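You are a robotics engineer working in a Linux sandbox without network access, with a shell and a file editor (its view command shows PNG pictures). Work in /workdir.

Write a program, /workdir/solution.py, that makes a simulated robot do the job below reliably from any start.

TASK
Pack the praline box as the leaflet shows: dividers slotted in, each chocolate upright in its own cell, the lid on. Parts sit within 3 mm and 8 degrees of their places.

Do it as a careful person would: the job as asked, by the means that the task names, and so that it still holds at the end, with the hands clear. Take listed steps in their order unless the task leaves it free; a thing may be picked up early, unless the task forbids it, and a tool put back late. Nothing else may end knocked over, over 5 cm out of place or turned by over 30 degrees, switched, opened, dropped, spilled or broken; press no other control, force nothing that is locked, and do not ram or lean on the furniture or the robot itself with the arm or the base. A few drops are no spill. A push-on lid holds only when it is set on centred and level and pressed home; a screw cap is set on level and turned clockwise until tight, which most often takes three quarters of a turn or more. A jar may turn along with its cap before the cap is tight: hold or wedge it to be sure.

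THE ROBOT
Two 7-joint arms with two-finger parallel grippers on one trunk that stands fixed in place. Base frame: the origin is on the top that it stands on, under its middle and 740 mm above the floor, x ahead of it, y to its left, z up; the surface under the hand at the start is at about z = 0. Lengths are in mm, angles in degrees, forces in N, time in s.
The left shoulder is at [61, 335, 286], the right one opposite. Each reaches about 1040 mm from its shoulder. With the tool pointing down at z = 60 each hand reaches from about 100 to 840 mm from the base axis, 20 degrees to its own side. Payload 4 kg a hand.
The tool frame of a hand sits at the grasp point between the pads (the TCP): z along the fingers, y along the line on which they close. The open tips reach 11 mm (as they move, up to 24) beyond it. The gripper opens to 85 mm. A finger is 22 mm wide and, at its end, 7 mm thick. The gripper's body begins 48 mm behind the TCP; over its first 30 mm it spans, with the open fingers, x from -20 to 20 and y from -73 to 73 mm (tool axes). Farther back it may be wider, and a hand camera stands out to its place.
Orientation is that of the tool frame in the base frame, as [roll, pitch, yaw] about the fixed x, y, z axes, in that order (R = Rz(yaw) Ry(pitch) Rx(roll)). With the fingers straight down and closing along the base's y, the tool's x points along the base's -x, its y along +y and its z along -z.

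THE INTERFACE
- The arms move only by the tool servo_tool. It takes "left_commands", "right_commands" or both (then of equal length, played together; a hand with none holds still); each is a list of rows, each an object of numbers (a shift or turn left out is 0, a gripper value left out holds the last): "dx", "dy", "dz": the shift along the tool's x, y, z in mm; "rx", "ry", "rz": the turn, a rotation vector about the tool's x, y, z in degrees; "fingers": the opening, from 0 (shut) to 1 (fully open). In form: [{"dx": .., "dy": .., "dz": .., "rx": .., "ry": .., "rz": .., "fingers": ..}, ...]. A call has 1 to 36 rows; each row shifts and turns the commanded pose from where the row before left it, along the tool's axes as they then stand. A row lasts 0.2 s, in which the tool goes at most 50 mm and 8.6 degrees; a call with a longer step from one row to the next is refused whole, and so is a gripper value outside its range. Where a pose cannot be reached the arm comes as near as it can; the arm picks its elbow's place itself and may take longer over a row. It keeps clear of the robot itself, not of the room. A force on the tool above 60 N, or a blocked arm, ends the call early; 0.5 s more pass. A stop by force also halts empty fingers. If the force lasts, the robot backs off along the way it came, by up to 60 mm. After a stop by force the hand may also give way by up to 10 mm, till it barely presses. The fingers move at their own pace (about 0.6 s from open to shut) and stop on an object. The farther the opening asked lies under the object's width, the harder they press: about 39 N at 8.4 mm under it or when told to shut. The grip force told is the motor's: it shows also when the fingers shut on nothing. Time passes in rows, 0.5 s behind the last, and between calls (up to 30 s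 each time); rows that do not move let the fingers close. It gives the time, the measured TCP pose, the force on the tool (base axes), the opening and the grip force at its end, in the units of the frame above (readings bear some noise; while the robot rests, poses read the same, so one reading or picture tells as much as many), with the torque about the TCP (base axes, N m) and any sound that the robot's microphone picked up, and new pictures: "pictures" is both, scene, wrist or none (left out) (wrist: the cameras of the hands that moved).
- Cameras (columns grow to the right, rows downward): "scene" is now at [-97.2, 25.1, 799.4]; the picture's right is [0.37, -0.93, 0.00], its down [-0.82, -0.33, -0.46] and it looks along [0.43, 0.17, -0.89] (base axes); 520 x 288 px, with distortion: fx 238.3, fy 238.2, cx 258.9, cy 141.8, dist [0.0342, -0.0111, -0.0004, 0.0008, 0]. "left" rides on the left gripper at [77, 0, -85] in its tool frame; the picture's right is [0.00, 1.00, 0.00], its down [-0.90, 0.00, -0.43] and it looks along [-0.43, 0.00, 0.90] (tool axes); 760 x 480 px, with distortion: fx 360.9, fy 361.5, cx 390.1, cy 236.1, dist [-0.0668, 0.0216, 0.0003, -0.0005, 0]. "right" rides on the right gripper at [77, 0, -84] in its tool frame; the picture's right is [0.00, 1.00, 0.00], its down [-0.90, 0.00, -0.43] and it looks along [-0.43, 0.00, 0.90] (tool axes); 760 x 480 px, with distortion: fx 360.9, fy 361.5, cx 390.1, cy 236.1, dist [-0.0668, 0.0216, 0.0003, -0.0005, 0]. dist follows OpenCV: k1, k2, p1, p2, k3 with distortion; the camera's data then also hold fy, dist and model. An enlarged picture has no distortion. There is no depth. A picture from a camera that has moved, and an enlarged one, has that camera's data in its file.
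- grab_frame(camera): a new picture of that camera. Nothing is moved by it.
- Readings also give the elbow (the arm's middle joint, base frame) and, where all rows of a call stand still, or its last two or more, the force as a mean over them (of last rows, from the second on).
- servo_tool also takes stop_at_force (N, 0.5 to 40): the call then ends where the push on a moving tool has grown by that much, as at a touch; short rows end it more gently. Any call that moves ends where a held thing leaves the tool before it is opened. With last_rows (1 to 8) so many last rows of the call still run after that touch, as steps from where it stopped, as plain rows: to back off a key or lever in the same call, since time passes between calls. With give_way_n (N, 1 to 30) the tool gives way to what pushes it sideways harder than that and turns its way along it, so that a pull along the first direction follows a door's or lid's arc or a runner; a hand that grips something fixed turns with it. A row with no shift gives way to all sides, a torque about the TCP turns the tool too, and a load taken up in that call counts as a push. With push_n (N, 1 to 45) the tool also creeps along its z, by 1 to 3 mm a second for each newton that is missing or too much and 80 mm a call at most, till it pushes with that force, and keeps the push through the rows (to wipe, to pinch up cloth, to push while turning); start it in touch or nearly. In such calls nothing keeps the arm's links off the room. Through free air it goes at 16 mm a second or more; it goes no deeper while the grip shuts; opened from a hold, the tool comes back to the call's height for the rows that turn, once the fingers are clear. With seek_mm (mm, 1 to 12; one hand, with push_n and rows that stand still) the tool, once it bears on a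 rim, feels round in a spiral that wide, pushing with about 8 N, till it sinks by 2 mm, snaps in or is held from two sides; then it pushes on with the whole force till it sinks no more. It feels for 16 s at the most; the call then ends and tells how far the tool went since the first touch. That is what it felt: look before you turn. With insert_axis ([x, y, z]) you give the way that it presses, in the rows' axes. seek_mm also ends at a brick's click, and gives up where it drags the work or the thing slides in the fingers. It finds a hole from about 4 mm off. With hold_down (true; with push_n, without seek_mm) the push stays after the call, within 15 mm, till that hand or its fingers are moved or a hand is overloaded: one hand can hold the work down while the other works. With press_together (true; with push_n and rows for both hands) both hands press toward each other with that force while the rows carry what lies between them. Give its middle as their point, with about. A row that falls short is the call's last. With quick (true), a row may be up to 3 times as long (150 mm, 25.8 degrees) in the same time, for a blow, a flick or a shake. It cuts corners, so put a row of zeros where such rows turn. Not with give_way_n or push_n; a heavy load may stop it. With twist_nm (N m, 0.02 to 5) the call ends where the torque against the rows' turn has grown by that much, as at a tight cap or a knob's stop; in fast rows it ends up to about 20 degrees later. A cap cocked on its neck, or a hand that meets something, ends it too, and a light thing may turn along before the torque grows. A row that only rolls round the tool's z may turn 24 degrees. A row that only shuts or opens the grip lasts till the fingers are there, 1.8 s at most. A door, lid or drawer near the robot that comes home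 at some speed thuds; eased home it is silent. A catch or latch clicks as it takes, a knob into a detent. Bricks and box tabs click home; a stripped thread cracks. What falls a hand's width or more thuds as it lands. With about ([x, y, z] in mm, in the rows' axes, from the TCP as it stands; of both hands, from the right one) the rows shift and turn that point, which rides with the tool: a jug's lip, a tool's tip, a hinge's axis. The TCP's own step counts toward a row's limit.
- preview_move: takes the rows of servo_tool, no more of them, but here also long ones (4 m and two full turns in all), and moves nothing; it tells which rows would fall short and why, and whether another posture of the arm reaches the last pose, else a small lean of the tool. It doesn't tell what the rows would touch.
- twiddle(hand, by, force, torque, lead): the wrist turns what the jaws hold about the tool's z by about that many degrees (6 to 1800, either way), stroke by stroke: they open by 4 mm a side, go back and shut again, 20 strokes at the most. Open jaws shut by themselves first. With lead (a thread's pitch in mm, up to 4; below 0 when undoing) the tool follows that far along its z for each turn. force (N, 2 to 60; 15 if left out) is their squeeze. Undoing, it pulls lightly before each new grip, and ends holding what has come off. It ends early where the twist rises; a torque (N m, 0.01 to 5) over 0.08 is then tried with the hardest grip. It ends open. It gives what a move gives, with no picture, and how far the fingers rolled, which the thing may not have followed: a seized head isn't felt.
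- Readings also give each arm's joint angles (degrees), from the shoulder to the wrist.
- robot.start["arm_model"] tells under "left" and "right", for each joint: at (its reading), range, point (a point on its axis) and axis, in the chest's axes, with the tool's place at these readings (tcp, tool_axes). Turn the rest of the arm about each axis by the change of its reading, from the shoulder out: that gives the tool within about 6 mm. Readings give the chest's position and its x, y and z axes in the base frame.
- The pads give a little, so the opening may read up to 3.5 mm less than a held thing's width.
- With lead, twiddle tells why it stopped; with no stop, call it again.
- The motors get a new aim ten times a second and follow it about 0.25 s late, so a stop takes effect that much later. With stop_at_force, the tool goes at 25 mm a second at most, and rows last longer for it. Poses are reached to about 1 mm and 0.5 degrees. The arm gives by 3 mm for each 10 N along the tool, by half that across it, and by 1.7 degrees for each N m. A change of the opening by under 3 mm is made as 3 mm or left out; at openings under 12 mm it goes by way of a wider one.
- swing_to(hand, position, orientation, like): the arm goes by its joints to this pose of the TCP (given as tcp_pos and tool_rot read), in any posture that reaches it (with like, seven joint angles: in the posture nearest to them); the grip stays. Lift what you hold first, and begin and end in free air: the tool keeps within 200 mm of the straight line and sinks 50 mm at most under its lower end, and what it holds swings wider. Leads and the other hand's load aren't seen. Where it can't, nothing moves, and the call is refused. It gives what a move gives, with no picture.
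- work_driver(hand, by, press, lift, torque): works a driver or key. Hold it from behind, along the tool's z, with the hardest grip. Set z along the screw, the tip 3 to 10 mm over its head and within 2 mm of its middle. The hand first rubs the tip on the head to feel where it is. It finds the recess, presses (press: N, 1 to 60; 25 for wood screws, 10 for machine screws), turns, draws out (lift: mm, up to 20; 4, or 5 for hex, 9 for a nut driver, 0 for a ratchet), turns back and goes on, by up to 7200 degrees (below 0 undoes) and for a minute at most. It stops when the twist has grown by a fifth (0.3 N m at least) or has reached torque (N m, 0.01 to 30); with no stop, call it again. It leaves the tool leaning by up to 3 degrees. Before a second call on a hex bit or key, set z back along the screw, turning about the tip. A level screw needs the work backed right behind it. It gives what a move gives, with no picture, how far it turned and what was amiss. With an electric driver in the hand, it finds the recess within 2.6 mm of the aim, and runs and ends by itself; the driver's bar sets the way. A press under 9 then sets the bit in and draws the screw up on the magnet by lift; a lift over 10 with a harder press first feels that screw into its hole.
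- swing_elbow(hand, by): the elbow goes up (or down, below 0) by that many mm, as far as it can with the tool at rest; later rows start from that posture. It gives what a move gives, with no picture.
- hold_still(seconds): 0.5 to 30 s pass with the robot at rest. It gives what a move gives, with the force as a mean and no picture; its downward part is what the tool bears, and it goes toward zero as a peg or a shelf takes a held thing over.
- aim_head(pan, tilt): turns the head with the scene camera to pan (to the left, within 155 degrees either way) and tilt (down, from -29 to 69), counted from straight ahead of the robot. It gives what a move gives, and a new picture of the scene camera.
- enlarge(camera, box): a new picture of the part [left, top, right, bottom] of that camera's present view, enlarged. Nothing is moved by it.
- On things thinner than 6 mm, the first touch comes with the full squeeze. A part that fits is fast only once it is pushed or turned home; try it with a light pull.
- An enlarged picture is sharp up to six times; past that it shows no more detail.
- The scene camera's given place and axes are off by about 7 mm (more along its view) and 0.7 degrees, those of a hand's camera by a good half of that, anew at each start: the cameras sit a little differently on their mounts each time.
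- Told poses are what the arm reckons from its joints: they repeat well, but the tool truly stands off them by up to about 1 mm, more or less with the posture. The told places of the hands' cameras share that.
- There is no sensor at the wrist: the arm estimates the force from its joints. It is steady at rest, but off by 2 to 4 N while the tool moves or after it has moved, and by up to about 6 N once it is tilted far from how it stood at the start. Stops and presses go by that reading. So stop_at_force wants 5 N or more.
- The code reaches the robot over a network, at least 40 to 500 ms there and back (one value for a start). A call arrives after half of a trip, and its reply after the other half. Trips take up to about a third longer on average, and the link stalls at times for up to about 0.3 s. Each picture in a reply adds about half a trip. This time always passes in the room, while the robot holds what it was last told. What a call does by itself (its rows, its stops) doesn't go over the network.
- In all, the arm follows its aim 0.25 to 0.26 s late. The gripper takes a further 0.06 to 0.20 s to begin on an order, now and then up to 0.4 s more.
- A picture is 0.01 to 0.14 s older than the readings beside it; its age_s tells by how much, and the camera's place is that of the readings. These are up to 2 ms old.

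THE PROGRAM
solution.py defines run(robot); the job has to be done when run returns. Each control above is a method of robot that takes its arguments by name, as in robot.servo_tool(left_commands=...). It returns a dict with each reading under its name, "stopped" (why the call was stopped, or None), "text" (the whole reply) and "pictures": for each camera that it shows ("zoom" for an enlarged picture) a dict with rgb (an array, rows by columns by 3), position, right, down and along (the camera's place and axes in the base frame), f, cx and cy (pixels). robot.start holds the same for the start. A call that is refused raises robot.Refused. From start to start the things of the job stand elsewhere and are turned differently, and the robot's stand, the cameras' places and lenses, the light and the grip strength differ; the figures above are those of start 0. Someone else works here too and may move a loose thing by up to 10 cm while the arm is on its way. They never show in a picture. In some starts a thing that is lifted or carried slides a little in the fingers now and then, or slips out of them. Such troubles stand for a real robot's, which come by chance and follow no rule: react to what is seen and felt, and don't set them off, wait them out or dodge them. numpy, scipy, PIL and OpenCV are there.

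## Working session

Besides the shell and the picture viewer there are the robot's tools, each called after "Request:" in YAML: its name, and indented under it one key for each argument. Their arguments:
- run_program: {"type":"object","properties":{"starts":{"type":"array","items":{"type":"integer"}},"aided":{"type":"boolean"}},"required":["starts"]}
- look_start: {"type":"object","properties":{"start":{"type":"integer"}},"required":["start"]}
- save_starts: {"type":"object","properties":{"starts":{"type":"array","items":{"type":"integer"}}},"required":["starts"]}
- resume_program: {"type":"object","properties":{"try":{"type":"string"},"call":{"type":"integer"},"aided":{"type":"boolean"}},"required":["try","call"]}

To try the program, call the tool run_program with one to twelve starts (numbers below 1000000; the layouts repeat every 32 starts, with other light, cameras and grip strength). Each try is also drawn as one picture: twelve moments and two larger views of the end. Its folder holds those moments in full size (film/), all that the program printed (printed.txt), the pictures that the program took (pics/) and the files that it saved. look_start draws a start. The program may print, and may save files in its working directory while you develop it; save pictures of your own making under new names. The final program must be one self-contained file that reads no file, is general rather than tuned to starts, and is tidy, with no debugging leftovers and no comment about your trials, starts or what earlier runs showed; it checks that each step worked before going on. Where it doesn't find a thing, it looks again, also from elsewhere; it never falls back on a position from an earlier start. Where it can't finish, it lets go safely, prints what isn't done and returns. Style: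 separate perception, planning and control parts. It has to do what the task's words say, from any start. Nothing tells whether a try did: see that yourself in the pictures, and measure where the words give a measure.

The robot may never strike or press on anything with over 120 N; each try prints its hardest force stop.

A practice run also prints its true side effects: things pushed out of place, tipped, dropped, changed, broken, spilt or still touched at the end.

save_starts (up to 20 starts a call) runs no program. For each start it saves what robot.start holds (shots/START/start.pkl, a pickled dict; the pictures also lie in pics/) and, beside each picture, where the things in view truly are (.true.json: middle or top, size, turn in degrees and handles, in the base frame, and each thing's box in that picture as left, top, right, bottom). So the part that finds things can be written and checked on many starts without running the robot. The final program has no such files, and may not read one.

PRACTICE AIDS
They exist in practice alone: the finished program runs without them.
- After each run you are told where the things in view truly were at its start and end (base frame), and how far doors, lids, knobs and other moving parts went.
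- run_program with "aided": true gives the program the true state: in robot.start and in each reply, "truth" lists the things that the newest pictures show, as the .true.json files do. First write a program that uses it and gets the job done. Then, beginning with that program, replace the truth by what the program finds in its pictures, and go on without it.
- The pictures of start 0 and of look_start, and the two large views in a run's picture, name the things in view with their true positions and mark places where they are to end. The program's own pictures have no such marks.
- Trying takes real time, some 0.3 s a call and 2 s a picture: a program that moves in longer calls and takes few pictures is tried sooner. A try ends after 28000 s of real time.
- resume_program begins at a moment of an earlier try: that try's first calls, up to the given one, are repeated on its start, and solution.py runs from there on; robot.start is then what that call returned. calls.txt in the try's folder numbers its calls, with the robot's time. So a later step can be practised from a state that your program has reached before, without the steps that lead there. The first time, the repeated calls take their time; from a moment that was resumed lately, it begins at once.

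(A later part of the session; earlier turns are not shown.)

```bash
cd /workdir && sed -n 1330,1720p solution.py
```

```text
            reply = getattr(self.robot, name)(**arguments)
        except self.robot.Refused as refusal:
            raise Setback(f"the robot refused: {refusal}") from refusal
        self.readings = {**self.readings, **reply}
        return reply


class Hand:
    """Moves one arm and keeps track of the pose that it was last told."""

    def __init__(self, link, side, start):
        self.link, self.side = link, side
        self.model = ArmModel(start, side)
        self.aim = self.pose
        self.mount = np.zeros(6)
        self.gains = None
        self.hold = self.source = None
        self.least_width = self.full_squeeze = 0.0

    def read(self, name):
        return np.array(self.link.readings[f"{self.side}_{name}"], float)

    @property
    def pose(self):
        return Frame(self.read("tcp_pos"), Rotation.from_euler("xyz", self.read("tool_rot"), degrees=True).as_matrix())

    @property
    def width(self):
        return float(self.read("grip_width"))

    def feels_part(self):
        return self.width > self.least_width and self.read("grasp_force") > 2

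    def rows_through(self, poses, step=48.0, angle=8.3):
        rows, here = [], self.aim
        for goal in poses:
            distance, rotation = here.gap(goal)
            if distance < 0.01 and rotation < 0.01 and len(poses) > 1:
                continue
            start, count = here, int(max(distance / step, rotation / angle) - 1e-6) + 1
            for index in range(count):
                there = start.toward(goal, (index + 1) / count)
                change = [*here.into(there.origin), *turn_vector(here.axes.T @ there.axes)]
                rows.append((dict(zip(("dx", "dy", "dz", "rx", "ry", "rz"), map(float, change))), there))
                here = there
        return rows

    def play(self, commands, **options):
        reply = self.link.call("servo_tool", **{f"{self.side}_commands": commands}, **options)
        if self.hold is not None and (not self.feels_part() or "left the tool" in (reply["stopped"] or "")):
            self.aim = self.pose
            self.drop_load()
            raise Slipped("it slipped out of the fingers")
        return reply

    def is_at(self, goal):
        distance, rotation = goal.gap(self.pose)
        return distance < 1.5 and rotation < 1.0

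    def follow(self, poses, step=48.0, opening=None):
        """Go through the poses; false if the arm was blocked or fell short."""
        rows = self.rows_through(poses, step)
        for first in range(0, len(rows), 36):
            batch = rows[first:first + 36]
            commands, goal = [row for row, _ in batch], batch[-1][1]
            if opening is not None:
                commands[0]["fingers"] = opening / FULL_OPENING
            reply = self.play(commands)
            if not reply["stopped"] and not self.is_at(goal):
                reply = self.play([{"dx": 0.0}] * 3)
            if reply["stopped"] or goal.gap(self.pose)[0] > 5.5 or goal.gap(self.pose)[1] > 2.5:
                self.aim = self.pose
                self.model.missed.append(goal)
                if "force" in (reply["stopped"] or ""):
                    raise Setback("the hand ran into something")
                return False
            self.aim = goal.toward(self.pose, 0.1)
            if not self.is_at(goal):
                self.aim = Frame(self.pose.origin, self.aim.axes)
        return True

    def feel(self, goal, force=6.0, step=2.0):
        """Go straight toward the goal till something resists; true if it did."""
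        start = self.aim
        line = goal.origin - start.origin
        step = max(step, np.linalg.norm(line) / 35)
        reply = self.play([row for row, _ in self.rows_through([goal], step)], stop_at_force=force)
        share = (self.pose.origin - start.origin) @ line / (line @ line)
        self.aim = start.toward(goal, share) if reply["stopped"] else goal
        if self.aim.gap(self.pose)[0] > 4:
            self.aim = self.pose
        return bool(reply["stopped"])

    def move(self, goal, **options):
        return self.follow([goal], **options)

    def fingers(self, opening):
        self.play([{"fingers": min(opening / FULL_OPENING, 1.0)}])

    def gauge_grip(self):
        """Learn the gripper's strength by shutting it on nothing."""
        self.fingers(0)
        self.full_squeeze = float(self.read("grasp_force"))

    def opening_for(self, width, force):
        """The opening to ask so that a thing of this width is squeezed with about this force."""
        return width - 8.4 * force / max(self.full_squeeze, force)

    def grip(self, part, opening, least_width, spheres):
        """Close the fingers on a part that has this frame."""
        self.fingers(opening)
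        self.least_width = least_width
        if not self.feels_part():
            self.model.missed.append(self.aim)
            raise Setback("the fingers closed on nothing")
        self.hold, self.source = self.pose.inverse() @ part, self.aim
        self.model.load = np.c_[self.hold.out(spheres[:, :3]), spheres[:, 3]]

    def drop_load(self):
        self.hold, self.model.load = None, np.zeros((0, 4))

    def release(self, opening):
        self.drop_load()
        self.fingers(opening)

    def carrying(self, part):
        """The tool's pose that puts the held part at this frame."""
        return part @ self.hold.inverse()

    @property
    def part(self):
        return self.pose @ self.hold

    def rise(self, height, **options):
        """Go straight up till the fingertips are at least this high."""
        return self.move(self.aim.raised(max(0.0, height - self.aim.tips[2])), **options)

    def back_off(self, distance):
        return self.move(self.aim.nudged([0, 0, -distance, 0, 0, 0]), step=12)

    def swing(self, goal):
        """Go by the joints into the elbow-up posture at this pose."""
        try:
            self.link.call("swing_to", hand=self.side, position=goal.origin.tolist(),
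                           orientation=Rotation.from_matrix(goal.axes).as_euler("xyz", degrees=True).tolist(),
                           like=self.model.joints(goal).tolist())
        except Setback:
            return False
        self.aim = self.pose
        return self.aim.gap(goal)[0] < 10

    def raise_elbow(self):
        if abs(self.read("joint angles")[2]) > 35:
            self.link.call("swing_elbow", hand=self.side, by=400)
            self.aim = self.pose

    def travel(self, goal, cruise=80.0, opening=None):
        """Go up, across and down to the goal; false if the hand could not get there."""
        self.raise_elbow()
        if self.follow(self.model.route(self.aim, goal, cruise), opening=opening):
            return True
        if self.aim.gap(goal)[0] < 10 and self.move(goal):
            return True
        self.rise(200)
        return self.swing(goal.raised(max(0.0, 200 - goal.tips[2]))) and self.move(goal, opening=opening)

    def look(self):
        picture = self.link.call("grab_frame", camera=self.side)["pictures"][self.side]
        if self.gains is None:
            self.gains = white_gains(picture["rgb"])
        return View(picture, self.pose, self.width, self.mount, self.gains)


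class Packer:
    """Does the job step by step, with one hand over the table at a time."""

    def __init__(self, robot):
        self.link = Link(robot)
        self.hands = {side: Hand(self.link, side, robot.start) for side in ("right", "left")}
        self.working = "right"
        self.calibrated = set()
        self.box = None
        self.sightings = Sightings()
        self.standing = []
        self.seated = []
        self.trail, self.next_trail = [], []
        self.filled = set()
        self.lid_taken = False

    # Getting about

    def park(self, hand):
        hand.travel(parking_pose(hand.model), cruise=150)

    def use(self, side):
        """Give the table to one hand; the other keeps out of its way."""
        if self.working != side:
            self.park(self.hands[self.working])
        self.working = side
        return self.hands[side]

    def go(self, hand, pose, **options):
        if not hand.travel(pose, **options):
            raise Setback("the hand could not get there")

    def get_ready(self):
        """Bring both arms into the planned posture, learn their grips' strength and find the box."""
        for hand in self.hands.values():
            hand.move(hand.aim.raised(max(0.0, 380 - hand.aim.origin[2])), opening=FULL_OPENING)
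        waiting = list(self.hands.values())
        for _ in range(2):
            waiting = [hand for hand in waiting if not hand.swing(parking_pose(hand.model))]
        for hand in waiting:
            self.park(hand)
        for hand in self.hands.values():
            hand.gauge_grip()
        self.find_box_anew()

    # Looking for things

    def set_box(self, box):
        if self.box is not None:
            box = Frame.flat(*box.origin, self.box.yaw + wrap(box.yaw - self.box.yaw, 180))
        else:
            for hand in self.hands.values():
                hand.model.keep_out = leaflet_keep_out(box)
        self.box = box

    def take_stock(self, view):
        box = find_box(view, 3 if self.box is None else 4)
        if box is not None and (self.box is None or box.gap(self.box)[0] > 8):
            self.set_box(box)
        self.sightings.update(view, self.box)

    def search(self, enough):
        """Look over the table, from high up and then from closer, till enough is known."""
        sides = sorted(self.hands, key=lambda side: side != self.working)
        for low in (False, True):
            for side in sides:
                for pose in lookouts(self.hands[side].model, low):
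                    hand = self.use(side)
                    if hand.travel(pose, cruise=150, opening=FULL_OPENING):
                        self.take_stock(hand.look())
                    if enough():
                        return True
            sides.reverse()
        return False

    def calibrate(self, side):
        hand = self.use(side)
        for _ in range(3):
            views = []
            for pose in calibration_poses(hand.model, self.box):
                if hand.model.strain(pose) < 1 and hand.travel(pose, cruise=100, opening=FULL_OPENING):
                    views.append(hand.look())
            box = next(filter(None, map(find_box, reversed(views))), None)
            if box is None:
                self.find_box_anew()
                continue
            mount, box, support = calibrate_mount(views, box)
            self.set_box(box)
            if support > 0.6 and len(views) >= 4:
                hand.mount = mount
                self.calibrated.add(side)
                return
        raise Setback("the camera could not be set by the box")

    def find_box_anew(self):
        old = self.box
        if not self.search(lambda: self.box is not old):
            raise Setback("the box is not to be seen")

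    def overview(self, hand, place):
        """Take stock of what lies round a place from high over it."""
        point = place.origin * [1, 1, 0]
        azimuth = bearing(point - hand.model.shoulder)
        pose = easiest_view(hand.model, point, 360, [azimuth + yaw for yaw in (0, 45, -45, 90, -90)])
        if hand.travel(pose, cruise=150, opening=FULL_OPENING if hand.hold is None else None):
            self.take_stock(hand.look())

    def locate(self, kind):
        if not self.sightings.of(kind) and not self.search(lambda: self.sightings.of(kind)):
            raise Missing("it is not to be seen")
        return self.sightings.of(kind)

    def track_box(self, view, both_ways=True):
        """Take the box's place from this picture; true if it shows the box about where it was."""
        box, better, worse = fit_box(view, self.box)
        if (worse if both_ways else better) < 0.5:
            return False
        self.set_box(box)
        return True

    def over_box(self, hand, place, cruise=80.0, both_ways=True):
        """Go to a tool pose given in the box's frame, following the box if it has moved; gives the view from there."""
        for _ in range(4):
            expected = self.box
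            self.go(hand, self.box @ place, cruise=cruise)
            view = hand.look()
            if not self.track_box(view, both_ways):
                self.overview(hand, self.box)
            elif self.box.gap(expected)[0] < 5:
                return view
        raise Setback("the box is not where it was")

    def face_box(self, hand, pose):
        """Measure the box with the hand turned as in this pose of the box's frame."""
        middle = np.array([0, 0, RIM_Z])
        poses = [viewing_pose(middle, distance, pose.yaw, lean) for distance in (190, 230) for lean in (pose.lean, 0, 12)]
        return self.over_box(hand, min(poses, key=lambda view: max(hand.model.strain(self.box @ view), 0.5)))

    def side_costs(self):
        return {side: 0.0 if side == self.working else 0.12 for side in self.hands}

    @property
    def models(self):
        return {side: hand.model for side, hand in self.hands.items()}

    def obstacles(self, kind, part):
        """What stands in the fingers' way to a part; a fallen gold strip may itself have been sighted as foil."""
        ignored = [*STRIP_LENGTH, "foil"] if kind == "long" else STRIP_LENGTH
        loose = [(name, frame) for name, frame, _ in self.sightings.parts if name not in ignored and frame.gap(part)[0] > 16]
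        return Obstacles(self.box, loose + [(name, frame) for name, frame in self.fixed_strips() if frame is not part])

    def fixed_strips(self):
        """Kind and frame of the strips in the board's grooves and in the box's slots."""
        return self.standing + [(kind, self.box @ seat) for kind, seat in self.seated]

    def plan(self, kind, parts, grips, goals):
        def hindrance(part, pose):
            return min(self.obstacles(kind, part).cost(pose, JAWS[kind]), 3.0) if kind in PROFILES else 0.0

        transfer = plan_transfer(self.models, self.side_costs(), parts, grips, goals, self.box, hindrance)
        if transfer is None:
            raise Setback("no arm reaches it")
        return transfer

    def ready(self, side):
        if side not in self.calibrated:
            self.calibrate(side)
        return self.use(side)

    def look_round(self, point, eyes):
        """Views of a point from these offsets, as far as the better placed hand gets there."""
        def easiest(hand, eye):
            return min(((cost + hand.model.strain(pose) + 0.001 * hand.aim.gap(pose)[1], pose)
                        for pose, cost in views_of(point, eye)), key=lambda option: option[0])

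        hand = self.ready(min(self.hands, key=lambda side: 6 * self.side_costs()[side]
                              + sum(min(easiest(self.hands[side], eye)[0], 2.0) for eye in eyes)))
        views = []
        for eye in eyes:
            pose = easiest(hand, eye)[1]
            if hand.model.strain(pose) < 1 and hand.travel(pose, opening=FULL_OPENING):
                views.append(hand.look())
        return views

    def choose(self, options):
        """Of tool poses in the box's frame with their costs, the easiest, and the hand for it."""
        cost, side, pose = min(((cost + 3 * side_cost + effort(self.hands[side].model, self.box @ pose), side, pose)
                                for side, side_cost in self.side_costs().items() for pose, cost in options),
                               key=lambda option: option[0])
        if not np.isfinite(cost):
            raise Setback("no arm reaches it")
        return self.ready(side), pose

    def approach(self, kind, grips, goals):
        """Bring a hand over a part of this kind and see it from there; gives the hand and the transfer."""
        for _ in range(4):
            transfer = self.plan(kind, turns(self.locate(kind), 30 if kind in PROFILES else 180), grips, goals)
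            if transfer.side not in self.calibrated:
                self.calibrate(transfer.side)
                continue
            hand = self.use(transfer.side)
            if kind != "lid" or np.linalg.norm(self.box.into(transfer.part.origin)) > 190:
                self.face_box(hand, transfer.goal @ transfer.grip)
            self.go(hand, (transfer.part @ transfer.grip).raised(55), opening=FULL_OPENING)
            view = hand.look()
            part = refit(view, transfer.part, kind)
            self.sightings.forget(transfer.part)
            if part is not None:
                transfer.part = part
                if kind in STRIP_LENGTH:
                    seen = [(name, frame) for name in STRIP_LENGTH for frame in self.sightings.of(name)]
                    self.standing = neighbours(part, seen + self.standing)
                return hand, transfer
            self.overview(hand, transfer.part)
        raise Missing("it is never where it was seen")

    def hover(self, hand, pose, opening):
        """Go to a safe height over a pose that may be tilted, with the fingers set for it."""
```

```bash
cd /workdir && sed -n 1720,2070p solution.py
```

```text
        """Go to a safe height over a pose that may be tilted, with the fingers set for it."""
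        hand.fingers(opening)
        above = pose.shifted(45 * way_out(pose))
        self.go(hand, above.raised(max(10.0, 95 - above.tips[2])), cruise=110)

    def reach_down(self, hand, pose, opening, slack, ease):
        """Bring the open fingers down to this pose; from a touch within the slack they ease off a little."""
        way = way_out(pose)
        if not hand.follow([pose.shifted(45 * way), pose.shifted(25 * way)], step=10, opening=opening):
            raise Setback("the hand could not get down to it")
        if hand.feel(pose, 8.0, step=4.0):
            if hand.pose.gap(pose)[0] > slack:
                hand.model.missed.append(pose)
                raise Hindered(pose.tips)
            hand.move(hand.pose.shifted(ease * way))

    def close_on(self, hand, kind, transfer):
        wide, least = JAWS[kind]
        self.reach_down(hand, transfer.part @ transfer.grip, wide, 4.0, 0.7)
        tight = hand.opening_for(PRALINE_WIDTH, PRALINE_SQUEEZE) if kind in PROFILES else 0
        hand.grip(transfer.part, tight, least, load_spheres(kind))
        return hand, transfer.goal

    def take(self, kind, grips, goals):
        """Close a hand on a part of this kind, in a way that suits one of the goals; gives the hand and that goal."""
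        hand, transfer = self.approach(kind, grips, goals)
        return self.close_on(hand, kind, transfer)

    def put_back(self, hand):
        """Set the held part down where it was taken, or else on what lies under it."""
        if hand.travel(hand.source.raised(20), cruise=100):
            hand.feel(hand.source.raised(-2))
        else:
            hand.feel(hand.aim.raised(-hand.aim.tips[2]))

    # The dividers

    def see_held_strip(self, hand, view, kind, with_ends):
        strip = fit_held_strip(view, hand.part, kind)
        if strip is not None and with_ends:
            strip = fit_held_ends(view, strip, kind)
        if strip is not None:
            hand.hold = view.tool.inverse() @ strip

    def slide_strip(self, slide):
        hand = self.ready(slide.side)
        self.hover(hand, slide.pose, 0.0)
        hand.move(slide.pose.raised(18), step=9)
        if hand.feel(slide.pose.raised(-7), 6.0):
            hand.move(hand.pose.raised(-1.5))
            hand.feel(hand.aim.shifted(slide.shift), 15.0, step=4.0)
        hand.rise(hand.aim.tips[2] + 25, step=8)
        self.trail.append(hand.aim.tips)

    def take_stray(self, kind, strip, slots):
        """Pick up a strip that has got out of place, by its faces if it stands on edge."""
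        obstacles = self.obstacles(kind, strip)
        slide = plan_slide(self.models, self.side_costs(), strip, kind, obstacles)
        if slide is not None:
            self.slide_strip(slide)
            raise Setback("it lay hemmed in and had to be slid clear")
        transfer = plan_transfer(self.models, self.side_costs(), turns([strip]), strip_grips(kind), slots, self.box,
                                 lambda part, pose: obstacles.cost(pose, JAWS[kind]))
        if transfer is None:
            return self.hand_over(kind, strip, slots, obstacles)
        hand = self.ready(transfer.side)
        self.hover(hand, transfer.part @ transfer.grip, JAWS[kind][0])
        return self.close_on(hand, kind, transfer)

    def take_stray_or_twin(self, kind, stray, slots):
        """A stray strip that lies close by one of its kind in a groove is left for later, and that one is taken."""
        for name, twin in self.standing:
            if name == kind and not self.next_trail and near_strip(twin, kind, stray.out(STRIP_HEIGHT / 2 * UP), 28):
                self.next_trail = [stray.origin]
                taken = self.take_stray(kind, twin, slots)
                self.standing.remove((name, twin))
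                self.sightings.forget(twin)
                return taken
        return self.take_stray(kind, stray, slots)

    def hand_over(self, kind, strip, slots, obstacles):
        """Lift a flat strip by its edges with one hand, and take it from there by its faces with the other."""
        plan = plan_handover(self.models, strip, kind, slots, self.box, obstacles)
        if plan is None:
            raise Setback("it lies where the fingers cannot take it")
        give, take = plan.give, plan.take
        taker, giver = self.ready(take.side), self.ready(give.side)
        pose = (give.part @ give.grip).nudged([0, 0, 4, 0, 0, 0])
        self.hover(giver, pose, EDGE_JAWS[0])
        self.reach_down(giver, pose, EDGE_JAWS[0], 7.0, -0.3)
        giver.grip(give.part, giver.opening_for(STRIP_HEIGHT, EDGE_SQUEEZE), EDGE_JAWS[1], load_spheres(kind))
        giver.rise(giver.aim.tips[2] + 25, step=6)
        self.trail[-1:-1] = [plan.meeting.origin, (plan.meeting.origin + give.part.origin) / 2]
        self.go(giver, giver.carrying(plan.meeting), cruise=130)
        pose = giver.part @ take.grip
        self.go(taker, pose.nudged([0, 0, -60, 0, 0, 0]), cruise=200, opening=FULL_OPENING)
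        strip = fit_held_strip(taker.look(), giver.part, kind) or giver.part
        pose = strip @ take.grip
        taker.move(pose.nudged([0, 0, -25, 0, 0, 0]), step=8, opening=JAWS[kind][0])
        if taker.feel(pose, 8.0, step=4.0):
            raise Setback("the fingers met something")
        taker.grip(strip, 0, JAWS[kind][1], load_spheres(kind))
        taker.source = taker.carrying(self.box @ take.goal.raised(RIM_Z - FLOOR_Z))
        giver.release(EDGE_JAWS[0])
        giver.back_off(60)
        return self.use(take.side), take.goal

    def take_strip(self, kind, slots):
        """Take a strip that has gone astray along the trail, or else one from the board."""
        while self.trail:
            place = self.trail[-1] * [1, 1, 0] + 25 * UP
            known = self.fixed_strips() + (ribbons(self.locate("lid")[0]) if kind == "long" else [])
            strips = find_strips_anyhow(self.look_round(place, eyes_all_round()), place, kind, known)
            self.standing += [(kind, strip) for strip in strips if in_groove(strip)]
            strays = [strip for strip in strips if not in_groove(strip)]
            if strays:
                self.sightings.forget(strays[0], 20)
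                return self.take_stray_or_twin(kind, strays[0], slots)
            self.trail.pop()
        try:
            return self.take(kind, strip_grips(kind), slots)
        except Missing:
            self.trail = [self.box.origin] + [strip.origin for strip in self.sightings.of(kind)]
            raise

    def is_seated(self, kind, seat):
        middle = (self.box @ seat).out(STRIP_HEIGHT * UP)
        views = self.look_round(middle, [(self.box @ seat).axes @ [0, side * 105, 185] for side in (1, -1)])
        for view in views:
            self.track_box(view)
        return strip_lift(views, self.box @ seat, kind) < 2.8

    def place_strip(self, kind, sign):
        """Put a strip into its slots; after a setback the trail tells where it may have got to."""
        seat = slot_frame(kind, sign)
        if not (self.trail and self.is_seated(kind, seat)):
            hand, slot = self.take_strip(kind, turns([seat]))
            self.trail = [hand.source.tips, self.box.origin]
            try:
                self.insert_strip(hand, kind, slot)
            except Slipped:
                self.trail.append(hand.aim.tips)
                raise
            if not self.is_seated(kind, seat):
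                raise Setback("it does not sit in its slots")
        self.seated.append((kind, seat))
        self.trail, self.next_trail = self.next_trail, []

    def insert_strip(self, hand, kind, slot):
        hand.move(hand.aim.raised(14), step=7)
        if abs(hand.part.axes[2, 2]) < 0.99:
            hand.rise(130)
        inward = -np.sign(slot.axes[:, 1] @ slot.origin)

        def tool(*place):
            return hand.carrying(self.box @ slot @ strip_over(kind, *place))

        view = self.over_box(hand, hand.carrying(slot @ strip_over(kind, -12, 10 * inward, 64)), 85, False)
        self.see_held_strip(hand, view, kind, True)
        hand.move(tool(-3, 0, 54, 4), step=8)
        hand.follow([tool(-3, 0, 45, 4), tool(0.9, 0, 45, 4), tool(0.7, 0, 44.8, 2), tool(0.5, 0, 44.5, 0)], step=3)
        view = hand.look()
        self.track_box(view, False)
        self.see_held_strip(hand, view, kind, False)
        for near, far in ((0, 0), (1, 1), (-1, -1), (1, -1), (-1, 1), (2, 2), (-2, -2)):
            def shifted(height):
                change = [0, (near + far) / 2, 0, 0, 0, np.degrees((near - far) / STRIP_LENGTH[kind])]
                return hand.carrying(self.box @ slot.nudged(change).raised(height - FLOOR_Z))

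            hand.move(shifted(min(hand.part.origin[2] + 3, 43)), step=3)
            hand.feel(shifted(FLOOR_Z - 1.5), 6.0)
            if hand.part.origin[2] < FLOOR_Z + 2:
                break
        hand.release(14)
        hand.rise(75)

    # The pralines

    def see_cell(self, cell):
        """How far the cell's praline stands off the cell's middle, in the box's frame."""
        kind, middle = CELLS[cell], cell_frame(cell)
        for eye in ([0, 0, 200], [0, 0, 165]):
            hand, pose = self.choose(views_of(middle.origin, np.array(eye, float)))
            view = self.over_box(hand, pose)
            praline, support = fit_praline(view, self.box @ middle, kind, 9.0)
            offset = self.box.into(praline.origin) - middle.origin
            if praline_kind(view, praline) == kind or support > 0.7:
                return offset
        if is_bare(view, self.box @ middle):
            self.filled.discard(cell)
        raise Setback("it does not stand in its cell")

    def fill_cell(self, cell):
        if cell not in self.filled:
            self.place_praline(cell)
        return self.see_cell(cell)

    def place_praline(self, cell):
        hand, goal = self.take(CELLS[cell], praline_grips(), cell_goals(cell))
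        self.over_box(hand, hand.carrying(goal.raised(42)), 72, False)
        pose = hand.carrying(self.box @ goal)
        hand.feel(pose.raised(LINER_Z + 0.9 + corner_drop(pose.lean) - pose.tips[2]), 6.0, step=3.0)
        hand.release(hand.width + 4.5)
        self.filled.add(cell)
        hand.rise(62, step=8)

    def pinch(self, cell, yaw, shift):
        """Slide a praline along one diagonal of its cell by closing the fingers lightly on its cap."""
        hand, pose = self.choose([(pose.shifted(shift), cost) for pose, cost in pinches(cell, yaw)])
        self.face_box(hand, pose)
        hand.fingers(30)
        self.over_box(hand, pose.raised(28), 70, False)
        hand.move((self.box @ pose).raised(10), step=9)
        hand.feel(self.box @ pose, 6.0)
        hand.fingers(14)
        hand.fingers(28)
        hand.rise(62, step=8)

    def centre_praline(self, cell):
        """Pinch a praline toward the middle of its cell, aiming off by what the last pinch left."""
        offset, shifts = self.fill_cell(cell), {}
        for limit in (1.5, 1.7, 1.9, 2.1, 2.3):
            if np.linalg.norm(offset) < limit:
                return
            for yaw in DIAGONALS:
                way = about_z(yaw)[:, 1]
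                if abs(offset @ way) > 0.9:
                    shifts[yaw] = np.clip(shifts[yaw] - 0.8 * offset @ way, -2, 2) if yaw in shifts else 0.0
                    self.pinch(cell, yaw, shifts[yaw] * way)
            offset = self.see_cell(cell)
        if np.linalg.norm(offset) > 2.7:
            raise Setback("it stays off the middle of its cell")

    # The lid

    def see_held_lid(self, hand):
        """Measure the lid in the fingers; gives the view of what lies beside it."""
        view = hand.look()
        lid, support = fit_held_lid(view, hand.part)
        if support < 0.3:
            raise Setback("it is not in the fingers as it was taken")
        hand.hold = view.tool.inverse() @ lid
        view.hide(lid_corners(lid))
        return view

    def lid_is_on(self):
        seat = self.box @ Frame([0, 0, LID_SEAT_Z])
        for view in self.look_round(seat.out(LID_HEIGHT * UP), [190 * UP]):
            lid, support = fit_loose_lid(view, seat)
            error = seat.inverse() @ lid
            if support > 0.55 and np.linalg.norm(error.origin) < 4.5 and lid.gap(seat)[1] < 2.5:
                return True
        return False

    def move_lid_from(self, place):
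        """Set the lid back a little if it has got too near to a place where the fingers have to go."""
        for lid in self.sightings.of("lid")[:1]:
            shift = lid_shift(lid, place)
            if shift is not None:
                hand, _ = self.take("lid", lid_grips(), turns([self.box.inverse() @ lid.shifted(shift)]))
                goal = hand.aim.shifted(shift)
                hand.follow([hand.aim.raised(6), goal.raised(6)], step=4)
                hand.feel(goal.raised(-2))
                self.sightings.parts.append(("lid", hand.part, 0.0))
                hand.release(JAWS["lid"][0])
                hand.rise(100)

    def put_on_lid(self):
        if self.lid_taken and self.lid_is_on():
            return
        hand, seat = self.take("lid", lid_grips(), turns([Frame([0, 0, LID_SEAT_Z])]))
        self.lid_taken = True

        def tool(aside, back, height):
            return hand.carrying(self.box @ seat.nudged([aside, -back, height - LID_SEAT_Z, 0, 0, 0]))

        for aside in (35, -35):
            self.go(hand, tool(aside, 15, RIM_Z + 16), cruise=100 if aside > 0 else 0)
            self.track_box(self.see_held_lid(hand), False)
        hand.move(tool(0, 0, RIM_Z + 10), step=15)
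        self.see_held_lid(hand)
        hand.feel(tool(0, 0, LID_SEAT_Z - 2), 8.0)
        self.see_held_lid(hand)
        if hand.part.origin[2] > RIM_Z - 6:
            raise Setback("it rests on the rim")
        hand.release(36)
        hand.rise(120)
        if not self.lid_is_on():
            raise Setback("it does not sit on the box")

    # The job

    def let_go(self):
        """Set down what the hands hold, and draw them back."""
        for hand in sorted(self.hands.values(), key=lambda hand: hand.side == self.working):
            with suppress(Setback):
                if hand.side != self.working and hand.aim.gap(parking_pose(hand.model))[0] > 20:
                    hand.back_off(60)
                    self.park(hand)
                if hand.hold is not None:
                    self.put_back(hand)
            if hand.side == self.working:
                hand.release(max(hand.width + 5, 14))
                hand.rise(100)

    def recover(self, trouble):
        """Free the hands, see how things lie now, and make room where that was lacking."""
        self.let_go()
        hand = self.hands[self.working]
        self.overview(hand, hand.aim)
        if isinstance(trouble, Hindered):
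            self.move_lid_from(trouble.place)
        for _, strip in self.standing:
            self.move_lid_from(strip.origin)

    def attempt(self, name, step, *arguments):
        """Do a step, with fresh tries after setbacks; true if it worked."""
        for _ in range(8):
            try:
                step(*arguments)
                return True
            except TROUBLES as trouble:
                print(f"{name}: {trouble}")
                with suppress(*TROUBLES):
                    self.recover(trouble)
        return False

    def pack(self):
        """Do the job as far as it goes; gives what is not done."""
        if not self.attempt("box", self.get_ready):
            return ["the dividers", "the pralines", "the lid"]
        for kind in STRIP_LENGTH:
            if not all(self.attempt(f"{kind} divider", self.place_strip, kind, sign) for sign in (1, -1)):
                return [f"{4 - len(self.seated)} of the dividers", "the pralines", "the lid"]
        placed = [cell for cell, kind in CELLS.items() if self.attempt(f"{kind} praline", self.fill_cell, cell)]
        centred = [cell for cell in placed if self.attempt(f"{CELLS[cell]} praline", self.centre_praline, cell)]
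        if len(centred) < len(CELLS):
            return [f"a {kind} praline" for cell, kind in CELLS.items() if cell not in centred] + ["the lid"]
        return [] if self.attempt("lid", self.put_on_lid) else ["the lid"]


def run(robot):
    packer = Packer(robot)
    undone = packer.pack()
    with suppress(Setback):
        packer.park(packer.hands[packer.working])
    print("Not done: " + ", ".join(undone) + "." if undone else "The box is packed.")
```

Request:
run_program:
  starts: [192,193,194,195,196,197,198,199,200,201,202,203]

```text
start 192: the program ran to its end; ended at 759 s after 430 calls; force stops 0; side effects: none; picture: runs/040_start192/film.png
truly, at the start (base frame, mm): long divider strip middle [185.0, 542.0, 22.0], turned -93.0 degrees; long divider strip middle [218.0, 540.0, 22.0], turned -93.0 degrees; short divider strip middle [251.0, 539.0, 22.0], turned -93.0 degrees; short divider strip middle [284.0, 537.0, 22.0], turned -93.0 degrees; ribboned lid middle [387.0, 532.0, 38.0], turned -93.0 degrees; cherry bonbon middle [219.0, -45.0, 16.0], turned -83.0 degrees; pistachio praline middle [237.0, -203.0, 16.0], turned -43.0 degrees; white truffle middle [228.0, -124.0, 16.0], turned -3.0 degrees; hazelnut praline middle [308.0, -115.0, 16.0], turned 37.0 degrees; foil bonbon middle [317.0, -194.0, 16.0], turned 77.0 degrees; hazelnut praline middle [298.0, -35.0, 16.0], turned 117.0 degrees; white truffle middle [159.0, -132.0, 16.0], turned 157.0 degrees; pistachio praline middle [168.0, -212.0, 16.0], turned -163.0 degrees; cherry bonbon middle [149.0, -53.0, 16.0], turned -123.0 degrees; praline box middle [325.0, 185.0, 34.0], turned -90.0 degrees; praline leaflet middle [584.0, 141.0, 133.0], turned -87.0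 degrees
truly, at the end (base frame, mm): ribboned lid middle [327.0, 183.0, 52.0], turned 90.0 degrees; divider board middle [318.0, 535.0, 10.0], turned -93.0 degrees
The box is packed.

start 193: the program ran to its end; ended at 762 s after 468 calls; force stops 0; side effects: none; picture: runs/040_start193/film.png
truly, at the start (base frame, mm): long divider strip middle [110.0, 625.0, 22.0], turned -110.0 degrees; long divider strip middle [141.0, 613.0, 22.0], turned -110.0 degrees; short divider strip middle [172.0, 602.0, 22.0], turned -110.0 degrees; short divider strip middle [203.0, 591.0, 22.0], turned -110.0 degrees; ribboned lid middle [300.0, 555.0, 38.0], turned -110.0 degrees; cherry bonbon middle [217.0, -15.0, 16.0], turned -77.0 degrees; pistachio praline middle [252.0, -171.0, 16.0], turned -37.0 degrees; white truffle middle [234.0, -93.0, 16.0], turned 3.0 degrees; hazelnut praline middle [312.0, -75.0, 16.0], turned 43.0 degrees; foil bonbon middle [330.0, -153.0, 16.0], turned 83.0 degrees; hazelnut praline middle [295.0, 3.0, 16.0], turned 123.0 degrees; white truffle middle [166.0, -108.0, 16.0], turned 163.0 degrees; pistachio praline middle [184.0, -186.0, 16.0], turned -157.0 degrees; cherry bonbon middle [148.0, -30.0, 16.0], turned -117.0 degrees; divider board middle [235.0, 579.0, 10.0], turned -110.0 degrees; praline tray middle [254.0, -89.0, 6.0], turned -77.0 degrees
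truly, at the end (base frame, mm): ribboned lid middle [276.0, 233.0, 52.0], turned 90.0 degrees; divider board middle [236.0, 579.0, 10.0], turned -110.0 degrees; mould cup board middle [295.0, -920.0, 10.0], turned -90.0 degrees
The box is packed.

start 194: the program ran to its end; ended at 937 s after 561 calls; force stops 0; side effects: none; picture: runs/040_start194/film.png
truly, at the start (base frame, mm): long divider strip middle [136.0, 88.0, 22.0], turned -89.0 degrees; long divider strip middle [169.0, 89.0, 22.0], turned -89.0 degrees; short divider strip middle [202.0, 89.0, 22.0], turned -89.0 degrees; short divider strip middle [235.0, 90.0, 22.0], turned -89.0 degrees; ribboned lid middle [338.0, 92.0, 38.0], turned -89.0 degrees; cherry bonbon middle [318.0, -471.0, 16.0], turned -96.0 degrees; pistachio praline middle [300.0, -630.0, 16.0], turned -56.0 degrees; white truffle middle [309.0, -550.0, 16.0], turned -16.0 degrees; hazelnut praline middle [389.0, -559.0, 16.0], turned 24.0 degrees; foil bonbon middle [380.0, -638.0, 16.0], turned 64.0 degrees; hazelnut praline middle [398.0, -479.0, 16.0], turned 104.0 degrees; white truffle middle [240.0, -542.0, 16.0], turned 144.0 degrees; pistachio praline middle [231.0, -622.0, 16.0], turned -176.0 degrees; cherry bonbon middle [249.0, -463.0, 16.0], turned -136.0 degrees; praline tray middle [329.0, -552.0, 6.0], turned -96.0 degrees; praline leaflet middle [619.0, -178.0, 133.0], turned -92.0 degrees
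truly, at the end (base frame, mm): ribboned lid middle [327.0, -215.0, 52.0], turned 90.0 degrees; praline tray middle [329.0, -552.0, 6.0], turned -96.0 degrees; fountain parts board middle [120.0, 940.0, 10.0], turned -90.0 degrees
The box is packed.

start 195: the program ran to its end; ended at 1047 s after 579 calls; force stops 0; side effects: none; picture: runs/040_start195/film.png
truly, at the start (base frame, mm): long divider strip middle [91.0, 624.0, 22.0], turned -109.0 degrees; long divider strip middle [123.0, 613.0, 22.0], turned -109.0 degrees; short divider strip middle [154.0, 603.0, 22.0], turned -109.0 degrees; short divider strip middle [185.0, 592.0, 22.0], turned -109.0 degrees; ribboned lid middle [283.0, 559.0, 38.0], turned -109.0 degrees; cherry bonbon middle [200.0, -31.0, 16.0], turned -87.0 degrees; pistachio praline middle [210.0, -191.0, 16.0], turned -47.0 degrees; white truffle middle [205.0, -111.0, 16.0], turned -7.0 degrees; hazelnut praline middle [285.0, -106.0, 16.0], turned 33.0 degrees; foil bonbon middle [289.0, -186.0, 16.0], turned 73.0 degrees; hazelnut praline middle [280.0, -26.0, 16.0], turned 113.0 degrees; white truffle middle [135.0, -115.0, 16.0], turned 153.0 degrees; pistachio praline middle [140.0, -195.0, 16.0], turned -167.0 degrees; cherry bonbon middle [130.0, -35.0, 16.0], turned -127.0 degrees; divider board middle [217.0, 581.0, 10.0], turned -109.0 degrees; praline leaflet middle [529.0, 225.0, 133.0], turned -86.0 degrees
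truly, at the end (base frame, mm): ribboned lid middle [275.0, 235.0, 52.0], turned 90.0 degrees; divider board middle [217.0, 581.0, 10.0], turned -109.0 degrees; mould cup board middle [295.0, -920.0, 10.0], turned -90.0 degrees
The box is packed.

start 196: the program ran to its end; ended at 802 s after 492 calls; force stops 0; side effects: none; picture: runs/040_start196/film.png
truly, at the start (base frame, mm): long divider strip middle [159.0, 318.0, 22.0], turned -82.0 degrees; long divider strip middle [192.0, 323.0, 22.0], turned -82.0 degrees; short divider strip middle [225.0, 328.0, 22.0], turned -82.0 degrees; short divider strip middle [257.0, 333.0, 22.0], turned -82.0 degrees; ribboned lid middle [359.0, 348.0, 38.0], turned -82.0 degrees; cherry bonbon middle [261.0, -226.0, 16.0], turned -64.0 degrees; pistachio praline middle [330.0, -370.0, 16.0], turned -24.0 degrees; white truffle middle [296.0, -298.0, 16.0], turned 16.0 degrees; hazelnut praline middle [368.0, -264.0, 16.0], turned 56.0 degrees; foil bonbon middle [402.0, -336.0, 16.0], turned 96.0 degrees; hazelnut praline middle [333.0, -191.0, 16.0], turned 136.0 degrees; white truffle middle [232.0, -328.0, 16.0], turned 176.0 degrees; pistachio praline middle [267.0, -400.0, 16.0], turned -144.0 degrees; cherry bonbon middle [198.0, -256.0, 16.0], turned -104.0 degrees; praline leaflet middle [622.0, 18.0, 133.0], turned -91.0 degrees; praline box middle [325.0, 35.0, 34.0], turned -90.0 degrees
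truly, at the end (base frame, mm): ribboned lid middle [324.0, 32.0, 52.0], turned -90.0 degrees
long divider: it slipped out of the fingers
cherry praline: the fingers closed on nothing
The box is packed.

start 197: the program ran to its end; ended at 756 s after 471 calls; force stops 0; side effects: none; picture: runs/040_start197/film.png
truly, at the start (base frame, mm): long divider strip middle [133.0, 113.0, 22.0], turned -99.0 degrees; long divider strip middle [166.0, 108.0, 22.0], turned -99.0 degrees; short divider strip middle [198.0, 102.0, 22.0], turned -99.0 degrees; short divider strip middle [231.0, 97.0, 22.0], turned -99.0 degrees; ribboned lid middle [333.0, 80.0, 38.0], turned -99.0 degrees; cherry bonbon middle [233.0, -485.0, 16.0], turned -85.0 degrees; pistachio praline middle [246.0, -645.0, 16.0], turned -45.0 degrees; white truffle middle [239.0, -565.0, 16.0], turned -5.0 degrees; hazelnut praline middle [319.0, -559.0, 16.0], turned 35.0 degrees; foil bonbon middle [326.0, -639.0, 16.0], turned 75.0 degrees; hazelnut praline middle [313.0, -479.0, 16.0], turned 115.0 degrees; white truffle middle [170.0, -571.0, 16.0], turned 155.0 degrees; pistachio praline middle [176.0, -651.0, 16.0], turned -165.0 degrees; cherry bonbon middle [163.0, -491.0, 16.0], turned -125.0 degrees; praline tray middle [259.0, -564.0, 6.0], turned -85.0 degrees; praline box middle [325.0, -215.0, 34.0], turned -90.0 degrees
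truly, at the end (base frame, mm): ribboned lid middle [326.0, -215.0, 52.0], turned -90.0 degrees; praline tray middle [259.0, -564.0, 6.0], turned -85.0 degrees
The box is packed.

start 198: the program ran to its end; ended at 796 s after 478 calls; force stops 0; side effects: none; picture: runs/040_start198/film.png
truly, at the start (base frame, mm): long divider strip middle [128.0, 108.0, 22.0], turned -94.0 degrees; long divider strip middle [161.0, 105.0, 22.0], turned -94.0 degrees; short divider strip middle [193.0, 103.0, 22.0], turned -94.0 degrees; short divider strip middle [226.0, 101.0, 22.0], turned -94.0 degrees; ribboned lid middle [329.0, 93.0, 38.0], turned -94.0 degrees; cherry bonbon middle [316.0, -477.0, 16.0], turned -114.0 degrees; white truffle middle [283.0, -550.0, 16.0], turned -34.0 degrees; hazelnut praline middle [356.0, -583.0, 16.0], turned 6.0 degrees; foil bonbon middle [323.0, -656.0, 16.0], turned 46.0 degrees; hazelnut praline middle [389.0, -510.0, 16.0], turned 86.0 degrees; cherry bonbon middle [252.0, -448.0, 16.0], turned -154.0 degrees; praline leaflet middle [615.0, -209.0, 133.0], turned -91.0 degrees; praline tray middle [301.0, -558.0, 6.0], turned -114.0 degrees; praline box middle [325.0, -215.0, 34.0], turned -90.0 degrees; packing jig middle [325.0, -215.0, 13.0], turned -90.0 degrees; divider board middle [260.0, 98.0, 10.0], turned -94.0 degrees
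truly, at the end (base frame, mm): ribboned lid middle [325.0, -215.0, 52.0], turned 90.0 degrees; praline tray middle [301.0, -558.0, 6.0], turned -114.0 degrees
The box is packed.

start 199: the program ran to its end; ended at 1058 s after 552 calls; force stops 0; side effects: none; picture: runs/040_start199/film.png
truly, at the start (base frame, mm): long divider strip middle [169.0, 319.0, 22.0], turned -85.0 degrees; long divider strip middle [202.0, 322.0, 22.0], turned -85.0 degrees; short divider strip middle [235.0, 325.0, 22.0], turned -85.0 degrees; short divider strip middle [267.0, 328.0, 22.0], turned -85.0 degrees; ribboned lid middle [370.0, 337.0, 38.0], turned -85.0 degrees; cherry bonbon middle [300.0, -279.0, 16.0], turned -87.0 degrees; pistachio praline middle [309.0, -438.0, 16.0], turned -47.0 degrees; white truffle middle [305.0, -359.0, 16.0], turned -7.0 degrees; hazelnut praline middle [385.0, -354.0, 16.0], turned 33.0 degrees; foil bonbon middle [389.0, -434.0, 16.0], turned 73.0 degrees; hazelnut praline middle [380.0, -274.0, 16.0], turned 113.0 degrees; white truffle middle [235.0, -363.0, 16.0], turned 153.0 degrees; pistachio praline middle [239.0, -443.0, 16.0], turned -167.0 degrees; cherry bonbon middle [230.0, -283.0, 16.0], turned -127.0 degrees; praline leaflet middle [611.0, -95.0, 133.0], turned -93.0 degrees; praline box middle [325.0, -15.0, 34.0], turned -90.0 degrees
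truly, at the end (base frame, mm): ribboned lid middle [326.0, -15.0, 52.0], turned 90.0 degrees
The box is packed.

start 200: the program ran to its end; ended at 990 s after 531 calls; force stops 0; side effects: none; picture: runs/040_start200/film.png
truly, at the start (base frame, mm): long divider strip middle [179.0, 282.0, 22.0], turned -88.0 degrees; long divider strip middle [212.0, 283.0, 22.0], turned -88.0 degrees; short divider strip middle [245.0, 284.0, 22.0], turned -88.0 degrees; short divider strip middle [278.0, 285.0, 22.0], turned -88.0 degrees; ribboned lid middle [381.0, 288.0, 38.0], turned -88.0 degrees; cherry bonbon middle [327.0, -259.0, 16.0], turned -95.0 degrees; pistachio praline middle [313.0, -419.0, 16.0], turned -55.0 degrees; white truffle middle [320.0, -339.0, 16.0], turned -15.0 degrees; hazelnut praline middle [400.0, -346.0, 16.0], turned 25.0 degrees; foil bonbon middle [393.0, -425.0, 16.0], turned 65.0 degrees; hazelnut praline middle [406.0, -266.0, 16.0], turned 105.0 degrees; white truffle middle [250.0, -333.0, 16.0], turned 145.0 degrees; pistachio praline middle [244.0, -413.0, 16.0], turned -175.0 degrees; cherry bonbon middle [257.0, -253.0, 16.0], turned -135.0 degrees; praline leaflet middle [623.0, -25.0, 133.0], turned -89.0 degrees; praline tray middle [340.0, -341.0, 6.0], turned -95.0 degrees
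truly, at the end (base frame, mm): ribboned lid middle [326.0, -13.0, 52.0], turned -90.0 degrees
long divider: it slipped out of the fingers
The box is packed.

start 201: the program ran to its end; ended at 961 s after 550 calls; force stops 0; side effects: none; picture: runs/040_start201/film.png
truly, at the start (base frame, mm): long divider strip middle [206.0, 61.0, 22.0], turned -84.0 degrees; long divider strip middle [238.0, 65.0, 22.0], turned -84.0 degrees; short divider strip middle [271.0, 68.0, 22.0], turned -84.0 degrees; short divider strip middle [304.0, 72.0, 22.0], turned -84.0 degrees; ribboned lid middle [406.0, 83.0, 38.0], turned -84.0 degrees; cherry bonbon middle [239.0, -475.0, 16.0], turned -83.0 degrees; pistachio praline middle [260.0, -634.0, 16.0], turned -43.0 degrees; white truffle middle [250.0, -555.0, 16.0], turned -3.0 degrees; hazelnut praline middle [329.0, -544.0, 16.0], turned 37.0 degrees; foil bonbon middle [339.0, -624.0, 16.0], turned 77.0 degrees; hazelnut praline middle [319.0, -465.0, 16.0], turned 117.0 degrees; praline tray middle [270.0, -552.0, 6.0], turned -83.0 degrees; praline leaflet middle [622.0, -214.0, 133.0], turned -88.0 degrees; divider board middle [338.0, 75.0, 10.0], turned -84.0 degrees; praline box middle [325.0, -215.0, 34.0], turned -90.0 degrees; packing jig middle [325.0, -215.0, 13.0], turned -90.0 degrees
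truly, at the end (base frame, mm): ribboned lid middle [325.0, -215.0, 52.0], turned 90.0 degrees; praline tray middle [270.0, -552.0, 6.0], turned -83.0 degrees
long divider: it slipped out of the fingers
The box is packed.

start 202: the program ran to its end; ended at 777 s after 498 calls; force stops 0; side effects: none; picture: runs/040_start202/film.png
truly, at the start (base frame, mm): long divider strip middle [163.0, 325.0, 22.0], turned -102.0 degrees; long divider strip middle [196.0, 319.0, 22.0], turned -102.0 degrees; short divider strip middle [228.0, 312.0, 22.0], turned -102.0 degrees; short divider strip middle [260.0, 306.0, 22.0], turned -102.0 degrees; ribboned lid middle [361.0, 285.0, 38.0], turned -102.0 degrees; cherry bonbon middle [279.0, -285.0, 16.0], turned -82.0 degrees; pistachio praline middle [303.0, -443.0, 16.0], turned -42.0 degrees; white truffle middle [291.0, -364.0, 16.0], turned -2.0 degrees; hazelnut praline middle [370.0, -352.0, 16.0], turned 38.0 degrees; foil bonbon middle [382.0, -432.0, 16.0], turned 78.0 degrees; hazelnut praline middle [358.0, -273.0, 16.0], turned 118.0 degrees; white truffle middle [222.0, -375.0, 16.0], turned 158.0 degrees; pistachio praline middle [233.0, -454.0, 16.0], turned -162.0 degrees; cherry bonbon middle [210.0, -295.0, 16.0], turned -122.0 degrees; praline leaflet middle [603.0, -101.0, 133.0], turned -92.0 degrees; praline box middle [325.0, -15.0, 34.0], turned -90.0 degrees
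truly, at the end (base frame, mm): ribboned lid middle [326.0, -14.0, 52.0], turned 90.0 degrees
The box is packed.

start 203: the program ran to its end; ended at 872 s after 532 calls; force stops 0; side effects: none; picture: runs/040_start203/film.png
truly, at the start (base frame, mm): long divider strip middle [127.0, 118.0, 22.0], turned -102.0 degrees; long divider strip middle [159.0, 111.0, 22.0], turned -102.0 degrees; short divider strip middle [191.0, 104.0, 22.0], turned -102.0 degrees; short divider strip middle [223.0, 98.0, 22.0], turned -102.0 degrees; ribboned lid middle [324.0, 76.0, 38.0], turned -102.0 degrees; cherry bonbon middle [285.0, -477.0, 16.0], turned -94.0 degrees; pistachio praline middle [273.0, -636.0, 16.0], turned -54.0 degrees; white truffle middle [279.0, -556.0, 16.0], turned -14.0 degrees; hazelnut praline middle [358.0, -562.0, 16.0], turned 26.0 degrees; foil bonbon middle [353.0, -642.0, 16.0], turned 66.0 degrees; hazelnut praline middle [364.0, -483.0, 16.0], turned 106.0 degrees; white truffle middle [209.0, -551.0, 16.0], turned 146.0 degrees; pistachio praline middle [203.0, -631.0, 16.0], turned -174.0 degrees; cherry bonbon middle [215.0, -471.0, 16.0], turned -134.0 degrees; praline leaflet middle [573.0, -208.0, 133.0], turned -89.0 degrees; praline tray middle [299.0, -558.0, 6.0], turned -94.0 degrees
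truly, at the end (base frame, mm): ribboned lid middle [326.0, -215.0, 52.0], turned -90.0 degrees; praline tray middle [299.0, -558.0, 6.0], turned -94.0 degrees; fountain column middle [215.0, 985.0, 105.0], turned -90.0 degrees; fountain parts board middle [120.0, 940.0, 10.0], turned -90.0 degrees
long divider: it slipped out of the fingers
The box is packed.
```

```bash
cd /workdir && cp solution.py dev/final_v1.py && md5sum solution.py && ls runs/040_start196 runs/040_start196/film && ls runs/040_start196/pics | tail -20 && tail -45 runs/040_start196/calls.txt | cut -c1-160 && cat dev/lib.py | head -60
```

```text
90c71ee17d39e46b3799c89da9d54a44  solution.py
runs/040_start196:
calls.txt
film
film.png
pics
printed.txt
solution.py

runs/040_start196/film:
00_0s.png
01_42s.png
02_71s.png
03_109s.png
04_141s.png
05_203s.png
06_258s.png
07_358s.png
08_442s.png
09_612s.png
10_717s.png
11_802s.png
508_left.json
508_left.png
516_left.json
516_left.png
518_left.json
518_left.png
521_left.json
521_left.png
525_left.json
525_left.png
530_left.json
530_left.png
532_left.json
532_left.png
534_left.json
534_left.png
536_left.json
536_left.png
541_left.json
541_left.png
448 741.0 s servo_tool
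449 741.1 s grab_frame
450 742.3 s servo_tool
451 744.1 s servo_tool
452 745.1 s servo_tool
453 746.0 s servo_tool
454 748.0 s servo_tool
455 751.3 s servo_tool
456 751.4 s grab_frame
457 752.8 s servo_tool
458 754.7 s servo_tool
459 754.8 s grab_frame
460 756.0 s servo_tool
461 757.6 s servo_tool
462 758.8 s servo_tool
463 759.7 s servo_tool
464 761.0 s servo_tool
465 763.3 s servo_tool
466 763.3 s grab_frame
467 765.2 s servo_tool
468 765.3 s grab_frame
469 766.5 s swing_elbow
470 769.1 s servo_tool
471 769.1 s grab_frame
472 770.3 s swing_elbow
473 773.8 s servo_tool
474 775.0 s servo_tool
475 775.1 s grab_frame
476 776.4 s servo_tool
477 778.3 s servo_tool
478 779.3 s servo_tool
479 783.1 s servo_tool
480 783.2 s grab_frame
481 784.4 s servo_tool
482 784.5 s grab_frame
483 786.1 s servo_tool
484 786.1 s grab_frame
485 789.9 s servo_tool
486 790.0 s grab_frame
487 791.6 s servo_tool
488 792.6 s servo_tool
489 793.8 s servo_tool
490 795.4 s servo_tool
491 795.5 s grab_frame
492 802.2 s servo_tool
exec(open('dev/ds.py').read())
import os
class DBG:
    say=staticmethod(lambda *a: print(*[np.round(x,2) if isinstance(x,float) else x for x in a]))
for f in sorted(os.listdir('src')):
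    if f[0] in 'abc': exec(open(f'src/{f}').read())
CAL=pickle.load(open('dev/cal.pkl','rb'))
def views(st,tags=None):
    D,T=dataset(st)
    for d in D:
        if tags is None or d['tag'] in tags:
            v=View(d['pic'],Frame(*d['tool']),d['width'],*CAL[st,d['side']]); v.truth=d['truth']; v.tag=d['tag']; v.st=st; yield v
exec(open('src/d_plan.py').read())
def run_views(run):
    d=glob.glob(f'runs/{run}*')[0] if not os.path.isdir(f'runs/{run}') else f'runs/{run}'
    M=pickle.load(open(d+'/meta.pkl','rb')); F=[f for f in sorted(glob.glob(d+'/pics/*.png'),key=lambda f:int(os.path.basename(f).split('_')[0])) if int(os.path.basename(f).split('_')[0])>0]
    F=F[len(F)-len(M):]
    class L(dict):
        def __missing__(s,c):
            m,f=s.idx[c]; v=View({**m['pic'],'rgb':cv2.imread(f)[:,:,::-1]},Frame(*m['tool']),m['width'],m['mount'],m['gains']); v.truth=m['truth']; v.tag=m['tag']; v.meta=m; s[c]=v; return v
    l=L(); l.idx={m['call']:(m,f) for m,f in zip(M,F)}; return l
def true_frame(v,name,near=None,dz=0):
    c=[t for t in v.truth if name in t['name']]; near=v.tool.tips if near is None else near
    t=min(c,key=lambda t:np.linalg.norm(t['centre']-near)); return Frame.flat(*t['centre'],t['yaw']).raised(dz)
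def draw(v,frame,matches,im=None):
    im=v.rgb.clip(0,255).astype(np.uint8).copy() if im is None else im
    for m in matches:
        for q,p,ok in zip(v.project(frame.out(m.points)),m.pixels,m.found):
            if np.abs(q).max()>2000: continue
            cv2.circle(im,tuple(int(round(a)) for a in q),0,(0,80,255),-1)
            if ok: cv2.circle(im,tuple(int(round(a)) for a in p),0,(255,0,0),-1)
    return im
def fr(frame):
    return "(%.1f %.1f %.1f | %.1f %.1f %.1f)" % (*frame.origin, *Rotation.from_matrix(frame.axes).as_euler('xyz', degrees=True))
```

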